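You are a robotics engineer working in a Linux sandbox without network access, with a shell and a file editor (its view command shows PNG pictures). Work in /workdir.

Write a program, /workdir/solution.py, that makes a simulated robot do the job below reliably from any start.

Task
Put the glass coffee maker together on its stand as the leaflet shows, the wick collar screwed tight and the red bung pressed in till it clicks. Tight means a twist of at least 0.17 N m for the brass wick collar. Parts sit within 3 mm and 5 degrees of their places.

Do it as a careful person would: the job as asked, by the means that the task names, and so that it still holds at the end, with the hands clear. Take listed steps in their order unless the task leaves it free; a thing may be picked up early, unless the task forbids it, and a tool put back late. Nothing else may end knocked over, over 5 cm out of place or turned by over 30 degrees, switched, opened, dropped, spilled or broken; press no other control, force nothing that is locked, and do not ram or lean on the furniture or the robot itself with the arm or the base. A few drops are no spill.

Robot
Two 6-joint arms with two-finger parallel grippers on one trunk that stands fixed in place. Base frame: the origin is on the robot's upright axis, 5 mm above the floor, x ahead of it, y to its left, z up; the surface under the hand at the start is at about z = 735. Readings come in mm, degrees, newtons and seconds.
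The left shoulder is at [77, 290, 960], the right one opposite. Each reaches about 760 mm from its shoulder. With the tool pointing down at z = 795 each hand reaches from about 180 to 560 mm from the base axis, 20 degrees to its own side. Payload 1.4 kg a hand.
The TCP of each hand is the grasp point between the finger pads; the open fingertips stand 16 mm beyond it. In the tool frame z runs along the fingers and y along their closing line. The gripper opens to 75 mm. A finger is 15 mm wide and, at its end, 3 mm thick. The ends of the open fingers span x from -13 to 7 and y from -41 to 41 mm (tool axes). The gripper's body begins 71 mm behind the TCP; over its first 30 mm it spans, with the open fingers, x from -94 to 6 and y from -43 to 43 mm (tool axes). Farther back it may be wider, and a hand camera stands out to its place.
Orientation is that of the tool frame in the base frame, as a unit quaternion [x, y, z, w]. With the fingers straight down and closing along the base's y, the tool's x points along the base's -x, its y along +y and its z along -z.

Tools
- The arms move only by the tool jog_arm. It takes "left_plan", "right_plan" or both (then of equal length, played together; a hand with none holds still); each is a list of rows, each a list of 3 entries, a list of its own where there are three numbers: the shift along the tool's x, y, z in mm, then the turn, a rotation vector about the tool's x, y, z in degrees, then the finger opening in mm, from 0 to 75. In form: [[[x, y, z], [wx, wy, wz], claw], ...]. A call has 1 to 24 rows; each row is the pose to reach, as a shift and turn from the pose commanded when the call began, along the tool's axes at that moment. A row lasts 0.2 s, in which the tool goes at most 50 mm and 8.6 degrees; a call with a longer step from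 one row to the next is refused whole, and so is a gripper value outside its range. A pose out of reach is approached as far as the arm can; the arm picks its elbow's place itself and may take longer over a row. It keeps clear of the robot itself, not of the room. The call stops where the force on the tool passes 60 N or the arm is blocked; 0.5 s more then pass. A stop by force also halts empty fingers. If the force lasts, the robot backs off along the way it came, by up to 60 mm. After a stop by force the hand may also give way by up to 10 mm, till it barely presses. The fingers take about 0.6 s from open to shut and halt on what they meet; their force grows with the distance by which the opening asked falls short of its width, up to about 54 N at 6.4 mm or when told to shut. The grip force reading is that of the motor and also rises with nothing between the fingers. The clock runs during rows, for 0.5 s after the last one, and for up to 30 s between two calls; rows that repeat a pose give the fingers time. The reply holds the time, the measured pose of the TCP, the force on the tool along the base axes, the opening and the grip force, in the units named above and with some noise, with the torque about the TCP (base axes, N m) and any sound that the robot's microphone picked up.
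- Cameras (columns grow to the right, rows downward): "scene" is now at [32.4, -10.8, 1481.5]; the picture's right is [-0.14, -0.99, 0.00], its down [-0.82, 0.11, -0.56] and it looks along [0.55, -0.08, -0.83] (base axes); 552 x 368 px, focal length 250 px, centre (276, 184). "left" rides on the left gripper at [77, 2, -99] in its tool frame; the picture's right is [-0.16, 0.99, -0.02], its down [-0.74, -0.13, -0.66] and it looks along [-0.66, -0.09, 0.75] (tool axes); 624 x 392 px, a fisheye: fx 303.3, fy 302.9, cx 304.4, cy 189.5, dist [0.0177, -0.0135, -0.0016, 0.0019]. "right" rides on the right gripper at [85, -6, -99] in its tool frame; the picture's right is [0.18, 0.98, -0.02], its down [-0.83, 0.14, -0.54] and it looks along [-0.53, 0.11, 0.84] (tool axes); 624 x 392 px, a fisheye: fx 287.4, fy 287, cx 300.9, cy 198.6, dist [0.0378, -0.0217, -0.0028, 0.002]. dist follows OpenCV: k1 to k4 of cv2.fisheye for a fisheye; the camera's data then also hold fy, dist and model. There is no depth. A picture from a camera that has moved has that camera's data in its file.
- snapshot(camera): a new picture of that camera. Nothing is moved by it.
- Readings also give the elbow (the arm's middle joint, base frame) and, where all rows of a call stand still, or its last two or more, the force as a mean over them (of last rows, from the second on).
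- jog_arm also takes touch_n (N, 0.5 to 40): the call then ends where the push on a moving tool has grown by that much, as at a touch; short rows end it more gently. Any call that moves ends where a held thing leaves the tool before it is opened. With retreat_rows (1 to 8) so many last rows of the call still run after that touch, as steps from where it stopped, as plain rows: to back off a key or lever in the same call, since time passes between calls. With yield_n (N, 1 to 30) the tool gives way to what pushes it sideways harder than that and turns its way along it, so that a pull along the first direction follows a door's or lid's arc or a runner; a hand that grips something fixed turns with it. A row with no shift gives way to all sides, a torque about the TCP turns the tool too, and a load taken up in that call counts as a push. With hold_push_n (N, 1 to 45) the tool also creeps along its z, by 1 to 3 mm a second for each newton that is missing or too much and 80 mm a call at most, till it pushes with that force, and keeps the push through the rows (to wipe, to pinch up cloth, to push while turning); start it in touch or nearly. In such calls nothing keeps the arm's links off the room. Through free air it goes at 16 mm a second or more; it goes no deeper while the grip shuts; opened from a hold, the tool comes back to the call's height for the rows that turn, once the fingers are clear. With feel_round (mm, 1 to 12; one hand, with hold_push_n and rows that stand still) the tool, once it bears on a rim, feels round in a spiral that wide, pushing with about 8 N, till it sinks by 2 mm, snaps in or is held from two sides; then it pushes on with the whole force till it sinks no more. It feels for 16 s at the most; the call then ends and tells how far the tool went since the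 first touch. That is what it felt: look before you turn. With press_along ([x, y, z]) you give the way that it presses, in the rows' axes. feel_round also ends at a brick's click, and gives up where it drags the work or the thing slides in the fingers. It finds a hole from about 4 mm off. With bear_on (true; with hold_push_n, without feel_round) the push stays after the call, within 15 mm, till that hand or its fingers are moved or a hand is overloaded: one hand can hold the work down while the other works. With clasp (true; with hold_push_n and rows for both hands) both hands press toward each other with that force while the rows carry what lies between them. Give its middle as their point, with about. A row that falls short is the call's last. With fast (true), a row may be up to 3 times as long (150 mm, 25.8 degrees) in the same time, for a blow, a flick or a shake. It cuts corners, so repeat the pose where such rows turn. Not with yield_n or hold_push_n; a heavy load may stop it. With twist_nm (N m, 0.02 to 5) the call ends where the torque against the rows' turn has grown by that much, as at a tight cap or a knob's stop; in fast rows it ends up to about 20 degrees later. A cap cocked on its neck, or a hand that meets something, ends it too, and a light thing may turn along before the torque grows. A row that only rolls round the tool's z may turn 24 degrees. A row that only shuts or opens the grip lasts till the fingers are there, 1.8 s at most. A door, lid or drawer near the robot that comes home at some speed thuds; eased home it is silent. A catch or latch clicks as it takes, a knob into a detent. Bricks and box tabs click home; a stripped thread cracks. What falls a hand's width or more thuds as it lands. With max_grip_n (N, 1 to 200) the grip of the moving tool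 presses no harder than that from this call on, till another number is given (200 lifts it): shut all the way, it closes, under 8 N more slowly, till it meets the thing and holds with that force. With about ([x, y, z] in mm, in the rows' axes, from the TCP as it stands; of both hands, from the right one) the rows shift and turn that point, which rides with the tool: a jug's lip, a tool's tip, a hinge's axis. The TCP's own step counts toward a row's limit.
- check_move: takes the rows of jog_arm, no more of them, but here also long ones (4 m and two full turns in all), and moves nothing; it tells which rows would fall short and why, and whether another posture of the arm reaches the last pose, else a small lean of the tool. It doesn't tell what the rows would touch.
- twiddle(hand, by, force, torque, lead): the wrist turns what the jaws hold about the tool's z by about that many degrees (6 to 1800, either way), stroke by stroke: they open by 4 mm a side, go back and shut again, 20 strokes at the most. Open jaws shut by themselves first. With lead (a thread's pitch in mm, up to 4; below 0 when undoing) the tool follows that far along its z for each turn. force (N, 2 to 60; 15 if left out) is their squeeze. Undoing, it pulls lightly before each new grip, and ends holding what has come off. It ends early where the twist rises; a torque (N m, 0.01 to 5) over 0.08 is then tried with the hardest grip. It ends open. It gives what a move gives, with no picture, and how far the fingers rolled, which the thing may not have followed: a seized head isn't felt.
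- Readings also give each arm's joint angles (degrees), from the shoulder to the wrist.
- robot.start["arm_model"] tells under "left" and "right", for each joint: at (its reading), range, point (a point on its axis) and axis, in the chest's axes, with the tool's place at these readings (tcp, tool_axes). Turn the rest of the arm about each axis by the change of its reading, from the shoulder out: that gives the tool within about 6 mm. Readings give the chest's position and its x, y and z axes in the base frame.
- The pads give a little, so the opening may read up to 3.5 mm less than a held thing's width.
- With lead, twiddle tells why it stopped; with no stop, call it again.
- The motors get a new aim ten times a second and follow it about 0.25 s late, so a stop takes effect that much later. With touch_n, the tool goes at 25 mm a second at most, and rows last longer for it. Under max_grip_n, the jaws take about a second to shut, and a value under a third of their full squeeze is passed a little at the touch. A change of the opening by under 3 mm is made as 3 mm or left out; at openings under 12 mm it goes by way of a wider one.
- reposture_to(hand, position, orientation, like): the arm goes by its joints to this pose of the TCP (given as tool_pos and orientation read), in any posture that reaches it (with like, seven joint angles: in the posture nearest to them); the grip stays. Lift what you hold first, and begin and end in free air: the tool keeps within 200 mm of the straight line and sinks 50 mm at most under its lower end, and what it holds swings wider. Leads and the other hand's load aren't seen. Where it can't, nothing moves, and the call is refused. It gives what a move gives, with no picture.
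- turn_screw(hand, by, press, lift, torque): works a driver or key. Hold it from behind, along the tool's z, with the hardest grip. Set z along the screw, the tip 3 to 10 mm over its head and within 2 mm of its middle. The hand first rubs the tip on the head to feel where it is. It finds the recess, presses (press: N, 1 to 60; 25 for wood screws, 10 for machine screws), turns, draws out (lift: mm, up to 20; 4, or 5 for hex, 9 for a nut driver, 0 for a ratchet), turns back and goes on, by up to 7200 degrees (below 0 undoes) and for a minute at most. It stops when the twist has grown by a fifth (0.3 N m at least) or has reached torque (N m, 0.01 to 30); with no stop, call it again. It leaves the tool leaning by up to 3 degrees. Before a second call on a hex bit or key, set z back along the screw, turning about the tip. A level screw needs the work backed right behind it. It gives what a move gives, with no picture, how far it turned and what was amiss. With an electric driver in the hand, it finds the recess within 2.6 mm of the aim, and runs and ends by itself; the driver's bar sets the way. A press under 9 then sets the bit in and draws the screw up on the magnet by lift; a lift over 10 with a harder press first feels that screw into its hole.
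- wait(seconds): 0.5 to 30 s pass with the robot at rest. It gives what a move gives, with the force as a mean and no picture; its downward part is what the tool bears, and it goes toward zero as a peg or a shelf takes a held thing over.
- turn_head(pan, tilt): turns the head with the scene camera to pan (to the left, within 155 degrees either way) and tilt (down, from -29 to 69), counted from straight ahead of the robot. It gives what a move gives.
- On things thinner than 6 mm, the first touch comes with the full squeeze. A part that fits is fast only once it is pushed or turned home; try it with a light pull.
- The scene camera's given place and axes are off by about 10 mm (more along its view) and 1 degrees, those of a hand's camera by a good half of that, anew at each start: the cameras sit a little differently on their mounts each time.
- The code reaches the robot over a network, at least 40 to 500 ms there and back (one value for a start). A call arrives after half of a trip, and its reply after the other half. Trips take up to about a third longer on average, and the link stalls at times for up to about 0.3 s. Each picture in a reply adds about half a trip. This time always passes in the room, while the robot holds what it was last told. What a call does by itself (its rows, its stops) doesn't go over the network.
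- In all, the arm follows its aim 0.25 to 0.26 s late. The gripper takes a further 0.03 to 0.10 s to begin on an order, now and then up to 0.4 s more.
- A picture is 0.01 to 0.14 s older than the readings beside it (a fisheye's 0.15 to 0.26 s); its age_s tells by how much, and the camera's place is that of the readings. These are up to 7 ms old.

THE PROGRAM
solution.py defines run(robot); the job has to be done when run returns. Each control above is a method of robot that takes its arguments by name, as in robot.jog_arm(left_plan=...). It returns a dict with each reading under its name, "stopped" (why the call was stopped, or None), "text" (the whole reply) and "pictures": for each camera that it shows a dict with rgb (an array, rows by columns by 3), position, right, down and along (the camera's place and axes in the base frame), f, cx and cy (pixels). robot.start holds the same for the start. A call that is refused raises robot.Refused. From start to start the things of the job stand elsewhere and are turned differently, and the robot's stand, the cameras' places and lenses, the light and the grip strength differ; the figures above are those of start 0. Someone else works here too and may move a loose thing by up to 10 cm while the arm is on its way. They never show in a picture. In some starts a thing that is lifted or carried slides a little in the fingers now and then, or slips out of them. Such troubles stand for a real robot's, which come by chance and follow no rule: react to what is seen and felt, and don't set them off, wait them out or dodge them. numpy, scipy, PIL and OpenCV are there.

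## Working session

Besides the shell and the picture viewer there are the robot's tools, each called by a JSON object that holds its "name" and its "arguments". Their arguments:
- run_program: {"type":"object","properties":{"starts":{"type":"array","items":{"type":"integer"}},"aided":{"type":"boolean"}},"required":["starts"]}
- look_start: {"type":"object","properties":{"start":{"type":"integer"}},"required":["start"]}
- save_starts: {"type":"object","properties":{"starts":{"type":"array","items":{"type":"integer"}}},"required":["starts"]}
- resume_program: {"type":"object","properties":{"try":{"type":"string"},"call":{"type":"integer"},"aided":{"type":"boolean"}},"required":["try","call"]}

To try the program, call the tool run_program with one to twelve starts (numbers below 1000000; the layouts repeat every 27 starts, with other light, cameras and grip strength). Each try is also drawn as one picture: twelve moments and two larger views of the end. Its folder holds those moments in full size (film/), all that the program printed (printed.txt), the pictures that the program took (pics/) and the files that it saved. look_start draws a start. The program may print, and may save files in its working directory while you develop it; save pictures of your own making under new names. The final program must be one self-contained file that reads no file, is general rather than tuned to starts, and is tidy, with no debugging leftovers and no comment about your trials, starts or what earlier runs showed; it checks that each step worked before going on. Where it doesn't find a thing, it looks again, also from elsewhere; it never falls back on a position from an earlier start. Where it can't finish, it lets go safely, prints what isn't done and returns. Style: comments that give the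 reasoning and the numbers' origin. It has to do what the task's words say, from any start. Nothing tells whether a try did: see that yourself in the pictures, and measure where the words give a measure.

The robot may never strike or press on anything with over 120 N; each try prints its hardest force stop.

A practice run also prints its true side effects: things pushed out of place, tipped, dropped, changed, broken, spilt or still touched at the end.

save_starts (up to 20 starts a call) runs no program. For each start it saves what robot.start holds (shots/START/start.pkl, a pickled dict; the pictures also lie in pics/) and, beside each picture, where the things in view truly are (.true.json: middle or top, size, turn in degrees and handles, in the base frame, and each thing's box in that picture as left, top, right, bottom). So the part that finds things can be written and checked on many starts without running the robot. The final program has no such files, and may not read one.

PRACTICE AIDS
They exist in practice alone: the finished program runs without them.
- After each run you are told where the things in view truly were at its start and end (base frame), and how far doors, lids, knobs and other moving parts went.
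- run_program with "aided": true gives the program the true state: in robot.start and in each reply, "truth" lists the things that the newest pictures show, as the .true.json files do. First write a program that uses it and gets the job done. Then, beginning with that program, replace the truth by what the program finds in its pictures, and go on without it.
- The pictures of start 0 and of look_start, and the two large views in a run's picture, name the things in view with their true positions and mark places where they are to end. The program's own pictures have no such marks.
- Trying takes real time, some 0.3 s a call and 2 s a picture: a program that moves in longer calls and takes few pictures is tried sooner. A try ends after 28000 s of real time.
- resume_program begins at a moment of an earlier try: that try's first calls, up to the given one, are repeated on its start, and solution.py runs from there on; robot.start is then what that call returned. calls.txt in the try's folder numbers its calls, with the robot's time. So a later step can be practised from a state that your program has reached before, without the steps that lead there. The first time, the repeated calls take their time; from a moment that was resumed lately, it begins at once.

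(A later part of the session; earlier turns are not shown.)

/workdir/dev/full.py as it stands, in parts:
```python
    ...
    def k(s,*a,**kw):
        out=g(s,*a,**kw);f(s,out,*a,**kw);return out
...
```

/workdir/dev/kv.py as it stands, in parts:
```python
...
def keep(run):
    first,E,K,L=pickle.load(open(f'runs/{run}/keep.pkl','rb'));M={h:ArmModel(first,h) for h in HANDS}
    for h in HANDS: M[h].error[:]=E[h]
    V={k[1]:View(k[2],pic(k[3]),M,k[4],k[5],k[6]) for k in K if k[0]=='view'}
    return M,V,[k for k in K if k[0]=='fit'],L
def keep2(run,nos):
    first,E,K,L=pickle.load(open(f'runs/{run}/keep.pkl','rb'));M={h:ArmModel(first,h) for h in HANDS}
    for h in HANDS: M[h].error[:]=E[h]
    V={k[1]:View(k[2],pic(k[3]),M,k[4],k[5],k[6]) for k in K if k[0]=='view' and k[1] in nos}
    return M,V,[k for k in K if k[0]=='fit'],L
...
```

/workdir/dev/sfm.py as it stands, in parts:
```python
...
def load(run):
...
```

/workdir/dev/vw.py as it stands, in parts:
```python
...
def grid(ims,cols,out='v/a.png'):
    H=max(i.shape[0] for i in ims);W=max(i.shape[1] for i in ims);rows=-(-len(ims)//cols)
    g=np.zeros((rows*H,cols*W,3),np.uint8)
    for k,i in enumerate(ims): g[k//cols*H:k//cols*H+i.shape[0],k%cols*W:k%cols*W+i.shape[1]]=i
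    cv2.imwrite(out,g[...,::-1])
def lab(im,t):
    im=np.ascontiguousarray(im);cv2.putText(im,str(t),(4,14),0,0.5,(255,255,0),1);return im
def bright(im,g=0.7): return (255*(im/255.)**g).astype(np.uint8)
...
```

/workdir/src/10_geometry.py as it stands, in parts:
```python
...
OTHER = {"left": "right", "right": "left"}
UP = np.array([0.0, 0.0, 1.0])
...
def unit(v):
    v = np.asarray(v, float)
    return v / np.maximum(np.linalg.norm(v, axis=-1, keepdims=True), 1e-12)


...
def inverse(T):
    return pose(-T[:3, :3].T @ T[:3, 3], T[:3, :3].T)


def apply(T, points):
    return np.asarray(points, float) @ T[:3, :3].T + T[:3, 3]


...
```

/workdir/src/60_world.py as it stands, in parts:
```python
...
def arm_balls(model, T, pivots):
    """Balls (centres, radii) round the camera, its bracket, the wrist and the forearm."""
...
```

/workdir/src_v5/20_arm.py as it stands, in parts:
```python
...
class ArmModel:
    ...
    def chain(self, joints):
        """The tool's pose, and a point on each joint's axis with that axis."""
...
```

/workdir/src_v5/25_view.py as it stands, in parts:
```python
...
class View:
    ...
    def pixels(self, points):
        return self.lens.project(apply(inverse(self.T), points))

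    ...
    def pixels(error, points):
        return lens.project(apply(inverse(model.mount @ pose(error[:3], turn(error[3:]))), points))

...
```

```bash
cd /workdir && cat src/70_rig.py
```

```text
# ------------------------------------------------------------------- moving

OPEN = 75.0
ROWS = 24       # the most that a call takes
MARGIN = 22.0   # kept from things on the way: fast moves trail and cut corners by up to 15 mm
GUARD = 18.0    # the robot stops an arm about this far short of the other
# From how the joints trail their aims, in free air and when bearing on the table: the springs
# (80 and 10 N m a radian, here per degree) and the degrees that friction holds each joint back.
STIFFNESS = np.radians([80, 80, 80, 10, 10, 10])
FRICTION = np.array([0.11, 0.2, 0.13, 0.19, 0.16, 0.14])
# A fading tremor of the aims leaves each joint where it would be without friction. With these
# signs the joints' swings all but cancel at the tool.
TREMOR = FRICTION * [1, 1, -1, 1, 1, -1]


class Dropped(Trouble):
    def __init__(self, name, hand):
        super().__init__(f"the {name} slipped out of the {hand} hand")
        self.name, self.hand = name, hand


class Rig:
    """The robot as calibrated: where its hands truly are, and how to bring them somewhere."""

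    def __init__(self, robot, world):
        self.robot, self.world, self.reply = robot, world, robot.start
        self.models = {hand: ArmModel(robot.start, hand) for hand in HANDS}
        self.motors = {hand: self.models[hand].read_joints(robot.start) for hand in HANDS}
        self.aim = dict(self.motors)
        self.aim_unsure = dict.fromkeys(HANDS, False)
        # Per joint: the backlash taken up, and what the aim is ahead for friction and for the load.
        self.play, self.drag, self.bias = ({hand: np.zeros(6) for hand in HANDS} for _ in range(3))
        self.opening = dict.fromkeys(HANDS, OPEN)    # as last ordered
        self.loads = {}                              # per hand, the held part's name and pose in the tool frame
        self.span = {}                               # per hand, the opening that was read on that part
        self.barred = {hand: [] for hand in HANDS}   # postures in which the robot would not go on
        self.heard = ""

    def call(self, name, **arguments):
        self.reply = getattr(self.robot, name)(**arguments)
        for hand in HANDS:
            motors = self.models[hand].read_joints(self.reply)
            self.play[hand] = np.clip(self.play[hand] + motors - self.motors[hand], -BACKLASH, BACKLASH)
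            self.motors[hand] = motors
        self.heard += f" {self.reply.get('heard') or ''}"
        return self.reply

    def joints(self, hand):
        return self.motors[hand] - self.play[hand]

    def tool(self, hand):
        return self.models[hand].true_chain(self.joints(hand))[0]

    def held(self, hand):
        """Pose of the part in the hand."""
        return self.tool(hand) @ self.loads[hand][1]

    def width(self, hand):
        return self.reply[hand + "_width"]

    def look(self, hand):
        self.call("wait", seconds=0.5)    # a picture is up to 0.26 s old, so the arm must have been still
        picture, model = self.robot.snapshot(camera=hand)["pictures"][hand], self.models[hand]
        # The camera's place is given more finely than the joints' angles.
        self.motors[hand] = model.invert(camera_pose(picture) @ inverse(model.mount), self.motors[hand])
        return View(hand, picture, self.models, {h: self.joints(h) for h in HANDS}, {h: self.width(h) for h in HANDS}, self.loads)

    # ---- what is free

    def solve(self, hand, T, guess=None, slack=3.0):
        """Motor angles for a true pose that keep off the joints' limits, or None."""
        model = self.models[hand]
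        if guess is None:
            # Elbow up, arm turned toward the target, wrist rolled to the hand's heading.
            azimuth = bearing(T[:3, 3] - model.base)
            guess = [azimuth * model.axes[0][2], 35, 95, 0, 90, np.clip(wrap(hand_yaw(T) - azimuth), -100, 100)]
        joints = model.solve(T, guess)
        return joints if joints is not None and model.slack(joints) >= slack else None

    def clearance(self, hand, joints, width=None, touching=(), wary=False):
        """Least distance of the arm and its load from the room and the other arm.

        The fingers and the load may come as near as they like to the things named in touching.
        """
        T, pivots, _ = self.models[hand].true_chain(joints)
        points = gripper_points(round(self.width(hand) if width is None else width))
        fingers, body = points[points[:, 2] > -70], points[points[:, 2] <= -70]
        if hand in self.loads:
            name, grip = self.loads[hand]
            fingers = np.vstack([fingers, apply(grip, SHAPES[name].surface)])
        centres, radii = arm_balls(self.models[hand], T, pivots)
        groups = ((apply(T, fingers), 0.0, touching), (np.vstack([centres, apply(T, body)]), np.r_[radii, np.zeros(len(body))], ()))
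        gaps = [self.arm_gap(OTHER[hand], points, radii) - GUARD for points, radii, _ in groups if OTHER[hand] not in touching]
        gaps += [4 * np.abs(joints - barred).max() - 10 for barred in self.barred[hand]]    # free again from 8 degrees off
        return min(gaps + [self.world.clearance(*group, wary) for group in groups])

    def arm_gap(self, hand, points, radii):
        """Least distance from some balls to an arm and to what it holds."""
        T, pivots, _ = self.models[hand].true_chain(self.motors[hand])
        centres, sizes = arm_balls(self.models[hand], T, pivots)
        gaps = (np.linalg.norm(points[:, None] - centres, axis=-1) - sizes).min(1)
        gaps = np.minimum(gaps, gripper_tree(round(self.width(hand))).query(apply(inverse(T), points), distance_upper_bound=200)[0] - 3)
        if hand in self.loads:
            name, grip = self.loads[hand]
            gaps = np.minimum(gaps, SHAPES[name].distance(apply(inverse(T @ grip), points)))
        return float((gaps - radii).min())

    def route(self, hand, goal):
        """Postures that lead to the goal: straight if that is free, else over and behind things."""
        start, model = self.motors[hand], self.models[hand]
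        ends = np.array([model.true_chain(joints)[0][:3, 3] for joints in (start, goal)])
        tight = np.array([self.clearance(hand, joints) for joints in (start, goal)])
        tight = tight - 0.3 * np.abs(tight) - 1

        def is_free(first, last, wary=False):
            # The margin asked for grows with the distance from the ends, where it may be tight.
            sweep = np.abs(np.radians(last - first)) @ [700, 700, 500, 300, 220, 130]    # mm that any point moves at most
            share = 0.0
            while share < 1:
                joints = first + share * (last - first)
                room = self.clearance(hand, joints, wary=wary)
                if room < min(MARGIN, *(tight + 0.15 * np.linalg.norm(ends - model.true_chain(joints)[0][:3, 3], axis=1))):
                    return False
                share += np.clip(room - MARGIN / 2, 8.0, 80.0) / max(sweep, 1e-6)
            return True

        def detours(joints):
            T = model.true_chain(joints)[0]
            back = unit((model.base - T[:3, 3]) * [1, 1, 0])
            for up, behind in ((50, 0), (0, 60), (70, 60), (130, 20), (0, 150), (130, 110), (220, 40), (220, 140), (320, 80), (320, 200)):
                via = self.solve(hand, shifted(T, up * UP + behind * back), joints)
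                if via is not None and is_free(joints, via):
                    yield via

        if is_free(start, goal, wary=np.linalg.norm(ends[1] - ends[0]) > 40):
            return [goal]
        ways = [[a, b, goal] for a, b in product([start, *detours(start)], [goal, *detours(goal)])]
        ways.sort(key=lambda way: np.abs(np.diff([start] + way, axis=0))[:, :4].sum())
        way = next((way for wary in (True, False) for way in ways if is_free(way[0], way[1], wary)), None)
        return way or self.explore(model, start, goal, is_free)

    @staticmethod
    def explore(model, start, goal, is_free):
        """A way out of a tight corner: trees of random free steps grow from both ends till they see each other."""
        random, trees = np.random.default_rng(0), ([[start]], [[goal]])
        for n in range(600):
            tree, other = trees[n % 2], trees[1 - n % 2]
            target = tree[0][0] + random.normal(size=6) * [30, 25, 30, 30, 30, 20]
            branch = min(tree, key=lambda branch: np.linalg.norm(branch[-1] - target))
            joints = branch[-1] + 25 * unit(target - branch[-1])
            if model.slack(joints) > 3 and is_free(joints, branch[-1]):
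                tree.append(branch + [joints])
                partner = min(other, key=lambda branch: np.linalg.norm(branch[-1] - joints))
                if is_free(joints, partner[-1]):
                    return (tree[-1] + partner[::-1])[::(-1) ** n][1:]
        return None

    # ---- moves

    def jog(self, hand, aims, **options):
        """Send postures as rows; False if the robot stopped. Rows count from the last aim, so that is kept track of."""
        model = self.models[hand]
        for first in range(0, len(aims), ROWS):
            origin, batch = inverse(model.chain(self.aim[hand])[0]), aims[first:first + ROWS]
            steps = [origin @ model.chain(aim)[0] for aim in batch]
            rows = [[T[:3, 3].tolist(), turn_of(T[:3, :3]).tolist(), self.opening[hand]] for T in steps]
            reply = self.call("jog_arm", **{hand + "_plan": rows}, **options)
            stopped = reply["stopped"] or any("out of reach" in key for key in reply)
            # After a stop the robot has put its aim about where the arm is.
            self.aim[hand] = self.motors[hand] if stopped else batch[-1]
            self.aim_unsure[hand] |= bool(stopped)
            self.feel_loads()
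            if stopped:
                return False
        return True

    def feel_loads(self):
        for hand in list(self.loads):
            if self.width(hand) < self.span[hand] - 5:
                name, grip = self.loads.pop(hand)
                self.world.places[name], self.bias[hand] = self.tool(hand) @ grip, np.zeros(6)
                raise Dropped(name, hand)

    def sweep(self, hand, aims, pace):
        """Rows through these aims at so many mm each (a fifth as many degrees), easing in and out if fast."""
        marks = np.vstack([aims[:1]] + [np.linspace(a, b, int(np.abs(b - a).max() / 3) + 2)[1:] for a, b in zip(aims[:-1], aims[1:])])
        poses = [self.models[hand].chain(mark)[0] for mark in marks]
        length = np.cumsum([0] + [max(distance, 5 * angle, 1e-6) for distance, angle in map(apart, poses[:-1], poses[1:])])
        weights = np.ones(int(length[-1] / pace) + 1)
        if pace > 12 and length[-1] > 12:
            weights = np.r_[0.4, weights, 0.4]
        along = np.cumsum(weights) / weights.sum() * length[-1]
        return list(np.stack([np.interp(along, length, angles) for angles in marks.T], 1))

    def lead(self, hand, postures):
        """Aims that bring the motors to these postures: each joint's is ahead by what its friction takes."""
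        aims, last = [], self.motors[hand]
        for posture in postures:
            self.drag[hand] = np.where(np.abs(posture - last) > 0.05, FRICTION * np.sign(posture - last), self.drag[hand])
            aims.append(posture + self.bias[hand] + self.drag[hand])
            last = posture
        return aims

    def adapt(self, hand):
        """In free air, what the arm is still off its aim comes from its load: allow for it from now on."""
        if self.aim_unsure[hand]:
            self.aim[hand], self.aim_unsure[hand] = self.motors[hand] + self.bias[hand] + self.drag[hand], False
        model = self.models[hand]
        lag = model.chain(self.motors[hand])[0][:3, 3] - model.chain(self.aim[hand] - self.drag[hand])[0][:3, 3]
        if lag[2] > 9 or np.hypot(*lag[:2]) > 14 - 0.7 * min(lag[2], 0):    # no part's weight does that
            self.relax(hand)
            raise Trouble(f"the {hand} hand has met something")
        # Every move ends some 0.15 degrees off by chance, so a small surprise counts for little.
        surprise = self.aim[hand] - self.motors[hand] - self.drag[hand] - self.bias[hand]
        self.bias[hand] = self.bias[hand] + np.clip(np.abs(surprise).max(), 0.35, 0.9) * surprise

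    def relax(self, hand):
        """Put the aim where the arm is: a load then rests on its support, and the hand stays put when it lets go."""
        self.bias[hand], self.drag[hand] = np.zeros(6), np.zeros(6)
        self.jog(hand, self.sweep(hand, np.array([self.aim[hand], self.motors[hand]]), 6))

    def travel(self, hand, goal):
        """Bring the arm to a posture by a free way."""
        way = None if goal is None else self.route(hand, goal)
        if way is None:
            raise Trouble(f"no free way for the {hand} arm")
        for postures in (way, [goal]):    # once more if the load has turned out to be other than allowed for
            aims, pace = [self.aim[hand]] + self.lead(hand, postures), 24 if hand in self.loads else 38
            if not self.jog(hand, [row for leg in zip(aims[:-1], aims[1:]) for row in self.sweep(hand, np.array(leg), pace)]):
                break
            self.adapt(hand)
            if np.abs(self.motors[hand] - goal).max() < 4:
                return
        self.barred[hand].append(self.motors[hand])
        raise Trouble(f"the {hand} arm did not get through")

    def follow(self, hand, poses, pace, force=(0, 0, 0), point=(0, 0, 0), **options):
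        """Go through true poses while bearing with a force at a point of the tool frame.

        The joints are springs of very unlike stiffness, so an aim straight beyond the point would
        push askew. Each joint's aim is instead ahead by just the torque that the force asks of it.
        """
        postures, torques = [self.motors[hand]], []
        for target in poses:
            joints = self.solve(hand, target, postures[-1], slack=-3)
            if joints is None:
                raise Trouble(f"out of the {hand} arm's reach")
            T, pivots, axes = self.models[hand].true_chain(joints)
            postures.append(joints + self.play[hand])
            torques.append(np.cross(axes, apply(T, point) - pivots) @ force / 1000)
        aims = np.array(self.lead(hand, postures[1:])) + np.array(torques) / STIFFNESS
        return self.jog(hand, self.sweep(hand, np.vstack([self.aim[hand], aims]), pace), **options)

    def move(self, hand, target, pace=10.0, free=True):
        """Go straight to a true pose; free says that nothing is touched there."""
        start = self.tool(hand)
        distance, angle = apart(start, target)
        count = int(max(distance / 10, angle / 5)) + 1
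        if not self.follow(hand, [between(start, target, (n + 1) / count) for n in range(count)], pace):
            raise Trouble(f"the {hand} hand was stopped")
        if free:
            self.adapt(hand)

    def lift(self, hand, target):
        """Raise the held part to a pose of the tool, pulling along its axis with just the force that it takes.

        A wrist that is left to sag under that force drags the part along, or jams it in its seat.
        """
        start, point = self.tool(hand), apply(self.loads[hand][1], SHAPES[self.loads[hand][0]].height / 2 * UP)
        height, risen, short, force = max(target[2, 3] - start[2, 3], 4), 0.0, np.inf, 0.0
        for _ in range(40):
            goal = min(risen + (4 if short > 2.5 else 20), height)
            self.follow(hand, [between(start, target, goal / height)], 5, force * UP, point)
            risen = self.tool(hand)[2, 3] - start[2, 3]
            if risen > height - 3:
                return self.adapt(hand)
            short = goal - risen
            force = min(force + np.clip(short / 5, -1, 1), 20)    # the arm gives about 5 mm a newton
        self.relax(hand)
        raise Trouble(f"the {self.loads[hand][0]} does not come up")

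    def ease(self, hand, target, rows=2):
        """A move of some millimetres, spread over so many rows, and freed of friction by the tremor."""
        joints = self.solve(hand, target, self.motors[hand], slack=-3)
        if joints is None:
            raise Trouble(f"out of the {hand} arm's reach")
        row = np.arange(1, rows + 6)[:, None]
        share, swing = np.minimum(row / rows, 1), (-1) ** row * np.interp(row, [1, rows + 4, rows + 5], [2.2, 0.8, 0])
        self.jog(hand, list((1 - share) * self.aim[hand] + share * (joints + self.bias[hand]) + swing * TREMOR))
        self.drag[hand], self.play[hand] = np.zeros(6), np.zeros(6)

    def settle(self, hand, target, tolerance=1.2, point=(0, 0, 0)):
        """Bring a point of the tool frame to its place in free air; each try lands within about a millimetre."""
        for attempt in range(6):
            miss = np.linalg.norm((apply(self.tool(hand), point) - apply(target, point)) * [1, 1, 0.6])
            if miss < tolerance * (1 + 0.15 * attempt):
                return
            if miss > 8:
                self.move(hand, target, pace=6)
            else:
                self.ease(hand, target)
                self.adapt(hand)

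    def back_off(self, hand):
        """Get clear of things: a load straight up, an empty hand back along its fingers."""
        for _ in range(7 if hand in self.loads else 3):
            T = self.tool(hand)
            T = shifted(T, 20 * (UP if hand in self.loads else -T[:3, 2]))
            if self.clearance(hand, self.motors[hand], touching=HANDS) > 15 or self.solve(hand, T, self.motors[hand]) is None:
                return
            self.move(hand, T, pace=5, free=False)

    def grip(self, hand, opening, **options):
        """Order an opening, wait for the fingers and return the width that they reach."""
        self.opening[hand] = float(opening)
        self.jog(hand, [self.aim[hand]] * 4, **options)
        return self.width(hand)
```

```bash
cd /workdir && cat dev/vw.py dev/sv.py dev/lib.py | cut -c1-260; cat src/25_view.py
```

```text
exec(open('/workdir/dev/lib.py').read())
def tpose(t): return pose(t['centre'][:2]+[t['foot_top_z'][0]],turn([0,0,t['yaw']+90]))@pose([12.1,0,0]) if 'stand' in t['name'] else pose(t['centre'][:2]+[t['foot_top_z'][0]])
def loads(run):
    st,L,truth=pickle.load(open(f'{run}/survey.pkl','rb'));M={h:ArmModel(st,h) for h in HANDS}
    return st,M,[View(l['name'],l['picture'],M,l['joints'],l['widths']) for l in L],truth
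def grid(ims,cols,out='v/a.png'):
    H=max(i.shape[0] for i in ims);W=max(i.shape[1] for i in ims);rows=-(-len(ims)//cols)
    g=np.zeros((rows*H,cols*W,3),np.uint8)
    for k,i in enumerate(ims): g[k//cols*H:k//cols*H+i.shape[0],k%cols*W:k%cols*W+i.shape[1]]=i
    cv2.imwrite(out,g[...,::-1])
def lab(im,t):
    im=np.ascontiguousarray(im);cv2.putText(im,str(t),(4,14),0,0.5,(255,255,0),1);return im
def bright(im,g=0.7): return (255*(im/255.)**g).astype(np.uint8)
def overlay(v,items,half=None,others=(),size=400,dots=True):
    shape,T=items[0];c=v.pixels(apply(T,[0,0,shape.height/2]))
    if half is None: half=1.25*max(shape.radius*1.2,shape.height/2)*300/np.linalg.norm(T[:3,3]-v.T[:3,3])
    sc=size/2/half
    A=np.array([[-sc,0,size/2+sc*c[0]],[0,-sc,size/2+sc*c[1]]]) if v.name!='scene' else np.array([[sc,0,size/2-sc*c[0]],[0,sc,size/2-sc*c[1]]])
    im=bright(cv2.warpAffine(v.rgb,A,(size,size),flags=cv2.INTER_CUBIC)).copy()
    for k,(shape,T) in enumerate(items if dots else []):
        P,_=visible_edges(v,shape,T,list(others)+[it for j,it in enumerate(items) if j!=k])
        for p in v.pixels(apply(T,P))@A[:,:2].T+A[:,2]: cv2.circle(im,tuple(np.round(p*16).astype(int)),14,(0,255,0) if k==0 else (0,255,255),-1,cv2.LINE_AA,4)
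    return im
I4=np.eye(4)
def calibrated(s):
    run=glob.glob(f'runs/01[45]_start{s}')[0];st,M,V,truth=loads(run);E,X=pickle.load(open(f'{run}/cal.pkl','rb'))
    for h in HANDS: M[h].error[:]=E[h]
    for v in V: v.place();v.mask_gripper()
    return st,M,V,truth,X
def offline(s):
    run=glob.glob(f'runs/01[45]_start{s}')[0];st,L,truth=pickle.load(open(f'{run}/survey.pkl','rb'))
    r=Rig(type('R0',(),dict(start=st)),World());V=[View(l['name'],l['picture'],r.models,l['joints'],l['widths']) for l in L]
    return r,Sight(r),V,truth
def align(A,B):
    a,b=A.mean(0),B.mean(0);c=((A-a)[:,0]+1j*(A-a)[:,1]).conj()@((B-b)[:,0]+1j*(B-b)[:,1]);R=turn([0,0,np.degrees(np.angle(c))]);return pose(b-R@a,R)
# python3 dev/sv.py RUN view view ... : all fits in which these views take part
exec(open('dev/kv.py').read().split("if __name")[0])
nos=[int(a) for a in sys.argv[2:]];M,V,F,L=keep2(sys.argv[1],nos);ims=[]
for no in nos:
    last={f[1]:f for f in F if any(s[0]==no for s in f[7])}
    for n,f in last.items():
        _,n,level,start,spread,pivot,T,S=f;sh=SHAPES[n.strip('^')];sh2=Upper(sh,level) if level else sh
        if level: sh2.radius=sh.radius
        for k,fr,o in S:
            if k==no: ims.append(lab(overlay(V[no],[(sh2,fr@T)],1.6*sh.radius*300/np.linalg.norm(apply(fr@T,[0,0,sh.height])-V[no].T[:3,3]) if level and n!='^stand' else None,[(SHAPES[a],b) for a,b in o],320),f'{n} v{no}'))
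grid(ims,4)
import glob,pickle,sys,time,os
import numpy as np
np.set_printoptions(precision=2,suppress=True,linewidth=200)
for _f in sorted(glob.glob('/workdir/src/*.py')): exec(compile(open(_f).read(),_f,'exec'))


# ------------------------------------------------------ gripper and pictures

# Outline of a finger as the hand's camera sees it, measured from pictures at several openings:
# tool x, distance outward from the pad's face, tool z. It runs down the slanted far edge of the
# inner face, round the tip and back up the outer edge.
FINGER_OUTLINE = np.array([[-44.6, 1.9, -30.0], [-18.1, 0.15, -0.3], [-5.2, 0.15, 14.2], [5.1, 0.2, 14.2],
                           [5.7, 2.7, 14.2], [5.9, 7.6, -13.5], [6.05, 21.5, -47.1]])
# The same as functions of z: x of the far edge, and the inner and outer face's distance from the pad's.
FINGER_FAR_EDGE = ([-57, -44, -30, -0.3, 14.2], [-94, -66, -44.6, -18.1, -5.2])
FINGER_SPLAY = ([-66, 0], [4, 0])
FINGER_THICKNESS = ([-66, -47.1, -13.5, 14.2], [27, 21.5, 7.6, 2.7])


def in_gripper(points, width, margin=0.0):
    """Which points (tool axes) lie in the fingers, the gripper's body or the wrist."""
    x, y, z = points[..., 0], np.abs(points[..., 1]), points[..., 2]
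    far_edge, thickness = np.interp(z - margin, *FINGER_FAR_EDGE), np.interp(z - margin, *FINGER_THICKNESS)
    splay = np.interp(z, *FINGER_SPLAY)
    finger = ((z < 14.2 + margin) & (z > -71) & (x < 6 + margin) & (x > far_edge - margin)
              & (y > width / 2 + splay - margin) & (y < width / 2 + thickness + margin))
    body = (z < -58 + margin) & (z > -101) & (np.abs(x + 44) < 50 + margin) & (y < max(45, width / 2 + 27) + margin)
    wrist = (z <= -101) & (z > -260) & (np.hypot(x + 44, y) < 32 + margin)
    return finger | body | wrist


def gripper_depth(lens, mount, width, shape):
    """Per pixel, the distance to the hand's own gripper: infinite where the view is free."""
    rows, columns = np.mgrid[0:shape[0]:2, 0:shape[1]:2]
    rays = (lens.rays(np.dstack([columns, rows])) @ mount[:3, :3].T).astype(np.float32)
    depth = np.full(rows.shape, np.inf, np.float32)
    # A ray can enter only through the face toward the camera (x = 6) or a finger's inner face.
    with np.errstate(divide="ignore", invalid="ignore"):
        entries = [(5.9 - mount[0, 3]) / rays[..., 0]] + [
            (np.sign(rays[..., 1]) * (width / 2 + inset) - mount[1, 3]) / rays[..., 1] for inset in (0.3, 1.2, 2.5, 4.1)]
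    for t in entries + [np.full(rows.shape, d, np.float32) for d in (90, 110, 130)]:
        t = np.clip(np.nan_to_num(t), 0, 400)
        hit = in_gripper(mount[:3, 3] + t[..., None] * rays, width)
        depth[hit] = np.minimum(depth[hit], t[hit])
    return cv2.resize(cv2.erode(depth, np.ones((3, 3))), shape[::-1], interpolation=cv2.INTER_NEAREST)


class View:
    """A picture, with where its camera and both hands were when it was taken."""

    def __init__(self, name, picture, models, joints, widths, loads=()):
        self.name, self.rgb, self.lens = name, np.ascontiguousarray(picture["rgb"]), Lens(picture)
        self.models, self.joints, self.widths, self.loads = models, dict(joints), dict(widths), dict(loads)
        self.T = camera_pose(picture)
        self.features = self.depth = None
        self.open = np.ones(self.rgb.shape[:2], bool)
        # The square root evens out the contrast of dark and bright things.
        self.smooth = cv2.GaussianBlur(np.sqrt(self.rgb.astype(np.float32) / 255), (0, 0), 0.7)
        self.place()
        if name in HANDS:
            self.mask_gripper()

    def place(self):
        """Work out the true poses of the hands and the camera anew, with the calibration as it stands."""
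        self.arms = {hand: self.models[hand].true_chain(self.joints[hand]) for hand in HANDS}
        self.hands = {hand: arm[0] for hand, arm in self.arms.items()}
        if self.name in HANDS:
            self.T = self.hands[self.name] @ self.models[self.name].camera()

    def mask_gripper(self):
        self.depth = gripper_depth(self.lens, self.models[self.name].camera(), self.widths[self.name], self.rgb.shape[:2])
        rows, columns = np.mgrid[:self.rgb.shape[0], :self.rgb.shape[1]]
        self.depth[np.hypot(columns - self.lens.c[0], rows - self.lens.c[1]) > 1.08 * self.lens.f[0]] = 0    # dark corners
        self.open = np.isinf(self.depth)

    def pixels(self, points):
        return self.lens.project(apply(inverse(self.T), points))

    def sees(self, points):
        """Which points lie in the picture and not behind the hand's own gripper."""
        q = apply(inverse(self.T), points)
        uv = np.round(self.lens.project(q)).astype(int)
        size = np.array(self.rgb.shape[1::-1])
        seen = (q[..., 2] > 5) & ((uv > 2) & (uv < size - 3)).all(-1)
        if self.depth is not None:
            uv = np.clip(uv, 0, size - 1)
            seen &= np.linalg.norm(q, axis=-1) < self.depth[uv[..., 1], uv[..., 0]] - 2
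        return seen


def sample(image, pixels):
    """Bilinear samples of an image at an array of pixel positions (rows by columns by 2)."""
    pixels = pixels.astype(np.float32)
    return cv2.remap(image, pixels[..., 0], pixels[..., 1], cv2.INTER_LINEAR, borderMode=cv2.BORDER_REPLICATE)


def peak(profiles):
    """Place of each row's maximum, interpolated by a parabola, and its height."""
    rows = np.arange(len(profiles))
    k = np.clip(profiles.argmax(1), 1, profiles.shape[1] - 2)
    a, b, c = profiles[rows, k - 1], profiles[rows, k], profiles[rows, k + 1]
    return k + np.clip(0.5 * (a - c) / np.minimum(a - 2 * b + c, -1e-9), -1, 1), b


def fit_mount(model, views):
    """The camera's error from the outline of the open fingers: (six values, information, share fitting).

    In the mean of many views the room blurs into a backdrop that is lighter than the fingers.
    """
    lens, width = views[0].lens, views[0].widths[model.hand]
    image = cv2.GaussianBlur(np.mean([v.rgb.max(2) for v in views], 0).astype(np.float32), (0, 0), 0.6)
    counts = np.maximum(2, np.linalg.norm(np.diff(FINGER_OUTLINE, axis=0), axis=1) // 1.5).astype(int)
    along = np.concatenate([i + (np.arange(n) + 0.5) / n for i, n in enumerate(counts)])
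    sides = np.repeat([1, -1], len(along))

    def outline(shift):
        finger = np.stack([np.interp(along + shift, range(len(FINGER_OUTLINE)), c) for c in FINGER_OUTLINE.T], 1)
        finger[:, 1] += width / 2
        return np.vstack([finger, finger * [1, -1, 1]])

    def pixels(error, points):
        return lens.project(apply(inverse(model.mount @ pose(error[:3], turn(error[3:]))), points))

    points, ahead, spread = outline(0), outline(0.01), ERROR_SPREAD[CAMERA]
    fits = []
    # A camera 12 mm off moves the outline by 30 px, so the search begins from a grid of shifts.
    for start in [[x, y, 0, 0, 0, 0] for x in (-8.0, 0.0, 8.0) for y in (-8.0, 0.0, 8.0)]:
        error = np.array(start)
        for reach in (20, 16, 12, 8, 5, 3, 2, 2):
            uv = pixels(error, points)
            outward = unit(pixels(error, ahead) - uv)[:, ::-1] * [1, -1] * sides[:, None]
            steps = np.arange(-reach - 0.5, reach + 0.6, 0.5)
            line = sample(image, uv[:, None] + steps[:, None] * outward[:, None])
            place, height = peak(line[:, 2:] - line[:, :-2])
            miss = 0.5 * place - reach
            weight = (height > 4) * (uv[:, 1] < image.shape[0] - 4) / (1 + (miss / max(0.3, reach / 3)) ** 2) / 0.3 ** 2
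            J = np.stack([((pixels(error + e, points) - uv) * outward).sum(1) / 0.01 for e in 0.01 * np.eye(6)], 1)
            information = J.T @ (J * weight[:, None])
            error = error + np.linalg.solve(information + np.diag(spread ** -2), J.T @ (weight * miss) - error / spread ** 2)
        fits.append((error, information, float(np.mean((np.abs(miss) < 0.5) & (height > 4)))))
    return max(fits, key=lambda fit: fit[2])
```

```bash
cd /workdir && cat > dev/armv.py <<'EOF'
exec(open('dev/kv.py').read().split("if __name")[0])
run=sys.argv[1];nos=[int(a) for a in sys.argv[2:]];M,V,F,L=keep2(run,nos);ims=[]
m=M['left'];T,P,A=m.chain(m.home);print('pivots in tool frame\n',apply(inverse(T),P),'\n',A@T[:3,:3])
for no in nos:
    v=V[no];h=OTHER[v.name];T,P,A=v.arms[h];sc=1.6
    im=bright(cv2.resize(v.rgb,None,fx=sc,fy=sc,interpolation=cv2.INTER_CUBIC),0.55).copy()
    C,R=arm_balls(M[h],T,P) if arm_balls.__code__.co_argcount==3 else arm_balls(M[h],T,P,A)
    for c,r in zip(C,R):
        d=unit(c-v.T[:3,3]);a=unit(np.cross(d,UP));b=np.cross(d,a);t=np.linspace(0,6.283,40)[:,None]
        if apply(inverse(v.T),c)[2]>0: cv2.polylines(im,[np.round(v.pixels(c+r*(a*np.cos(t)+b*np.sin(t)))*sc).astype(np.int32)],True,(0,255,0),1,cv2.LINE_AA)
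    for i in range(2,6):
        p=v.pixels(np.array([P[i],P[i]+40*A[i]]))*sc;cv2.line(im,tuple(p[0].astype(int)),tuple(p[1].astype(int)),(255,0,0),2);cv2.putText(im,str(i),tuple(p[0].astype(int)),0,0.7,(255,255,0),2)
    ims.append(lab(im[::-1,::-1],no))
grid(ims,2)
EOF
python3 - <<'EOF'
import pickle
for run in ('036_start11','033_start28'):
    f,E,K,L=pickle.load(open(f'/workdir/runs/{run}/keep.pkl','rb'))
    print(run,[(k[1],k[2][0]) for k in K if k[0]=='view' and 325<k[1]<415])
EOF
python3 dev/armv.py 036_start11 405 407 403
```

```text
036_start11 [(326, 'l'), (329, 'l'), (332, 'l'), (335, 'l'), (337, 'r'), (341, 'l'), (343, 'r'), (345, 'l'), (348, 'l'), (358, 'l'), (361, 'l'), (363, 'l'), (365, 'r'), (375, 'l'), (378, 'l'), (383, 'l'), (385, 'r'), (387, 'l'), (390, 'l'), (399, 'l'), (403, 'l'), (405, 'l'), (407, 'r')]
033_start28 [(329, 'l'), (331, 'l'), (333, 'r'), (338, 'r'), (341, 'r'), (343, 'l'), (351, 'r'), (353, 'l'), (363, 'l'), (366, 'r'), (370, 'r'), (376, 'r'), (379, 'r'), (387, 'r'), (390, 'r'), (395, 'r'), (398, 'r'), (406, 'r'), (409, 'r'), (414, 'r')]
pivots in tool frame
 [[ 293.62  122.55   38.32]
 [ 274.68  115.8    -2.53]
 [ 192.56   86.55 -251.7 ]
 [ -44.14    0.1  -240.35]
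 [ -81.16  -13.61 -166.34]
 [ -44.06   -0.02 -131.05]] 
 [[ 0.   -0.    1.  ]
 [-0.34  0.94  0.  ]
 [-0.34  0.94  0.  ]
 [-0.34  0.94  0.  ]
 [-0.94 -0.34  0.  ]
 [ 0.    0.   -1.  ]]
```

View /workdir/v/a.png

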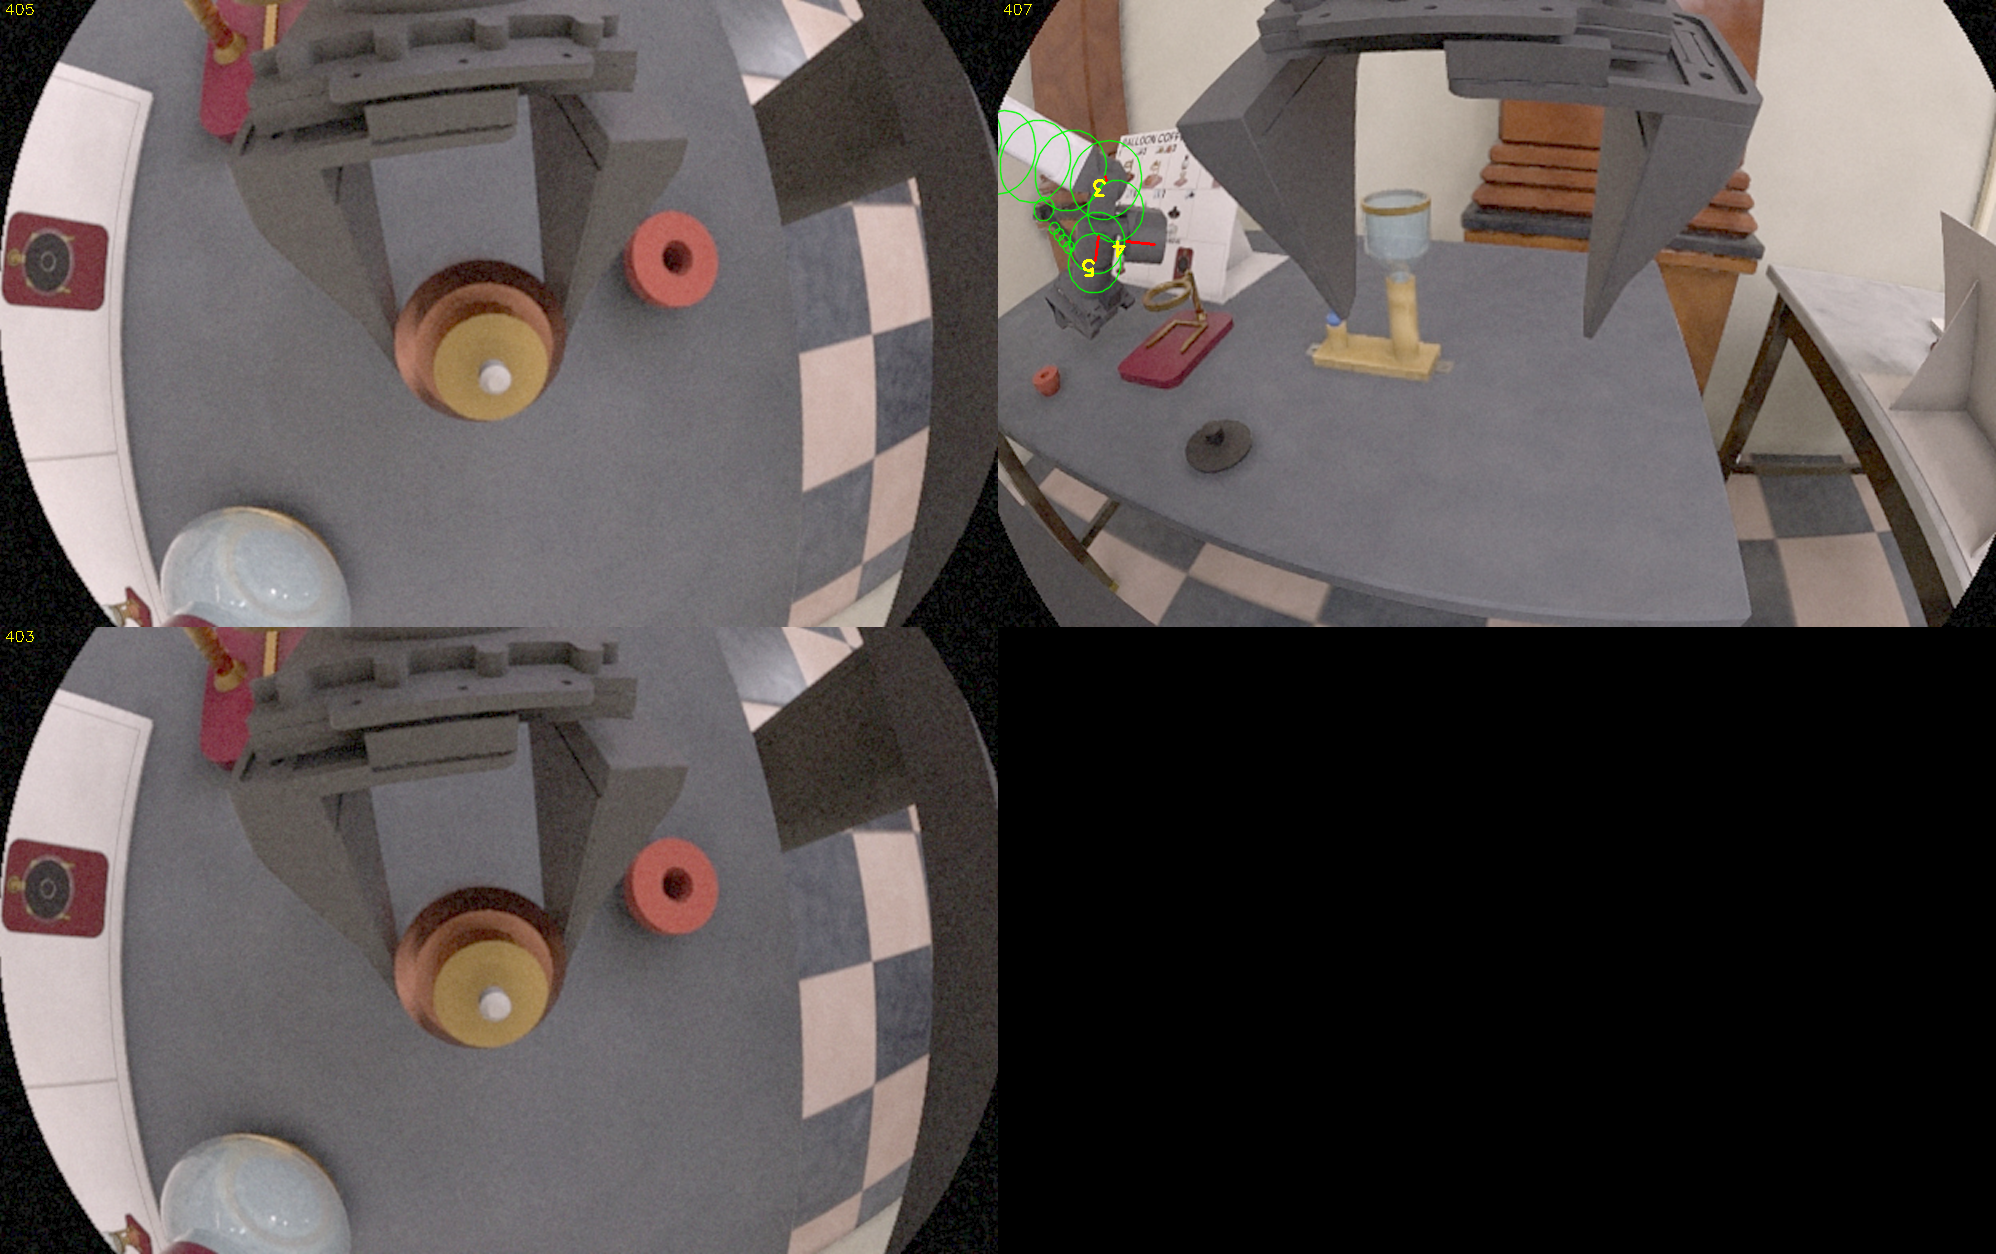

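```bash
cd /workdir && grep -n "arm_balls" src/*.py dev/*.py | cut -c1-200; cat dev/ed.py; cat dev/mk.sh dev/dryall.sh dev/x17.py
```

```text
src/50_fit.py:24:    centres, radii = arm_balls(view.models[hand], *view.arms[hand][:2])
src/60_world.py:31:def arm_balls(model, T, pivots):
src/70_rig.py:93:        centres, radii = arm_balls(self.models[hand], T, pivots)
src/70_rig.py:102:        centres, sizes = arm_balls(self.models[hand], T, pivots)
dev/armv.py:7:    C,R=arm_balls(M[h],T,P) if arm_balls.__code__.co_argcount==3 else arm_balls(M[h],T,P,A)
dev/t11.py:4:    T,p,_=r.models[h].true_chain(q);P=apply(T,gripper_points(width));c,rad=arm_balls(r.models[h],T,p)
dev/t15.py:10:                last=r.motors[h];T,piv,_=r.models[h].true_chain(last);c,rad=arm_balls(r.models[h],T,piv);P=apply(T,gripper_points(round(r.width(h))))
dev/t27.py:12:            n+=1;q=Q[k-1];T,piv,_=r.models[h].chain(q);c,rad=arm_balls(r.models[h],T,piv);s=[1,SIDE[h],1]
dev/t28.py:5:    T,piv,_=r.models[h].chain(q);c,rad=arm_balls(r.models[h],T,piv);return np.vstack([c,apply(T,G)]),np.r_[rad,np.zeros(len(G))]
def edit(p,*pairs):
    p='/workdir/'+p;s=open(p).read()
    for a,b in zip(pairs[::2],pairs[1::2]):
        assert s.count(a)==1,(p,a,s.count(a));s=s.replace(a,b)
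    open(p,'w').write(s)
def cut(p,a,b,new):
    p='/workdir/'+p;s=open(p).read();i=s.index(a);j=s.index(b,i) if b else len(s);open(p,'w').write(s[:i]+new+s[j:])
#!/bin/sh
cd /workdir; cat src/[1-8]*.py src/90_job.py dev/h.py dev/full.py "$1" > solution.py; python3 -m py_compile solution.py
cd /workdir; V=1 OMP_NUM_THREADS=1 python3 dev/dry.py 0 1 2 3 4 5 6 > v/d1.txt & V=1 OMP_NUM_THREADS=1 python3 dev/dry.py 7 8 9 10 11 12 13 > v/d2.txt; wait; cat v/d1.txt v/d2.txt
def run(robot): go(robot)
```

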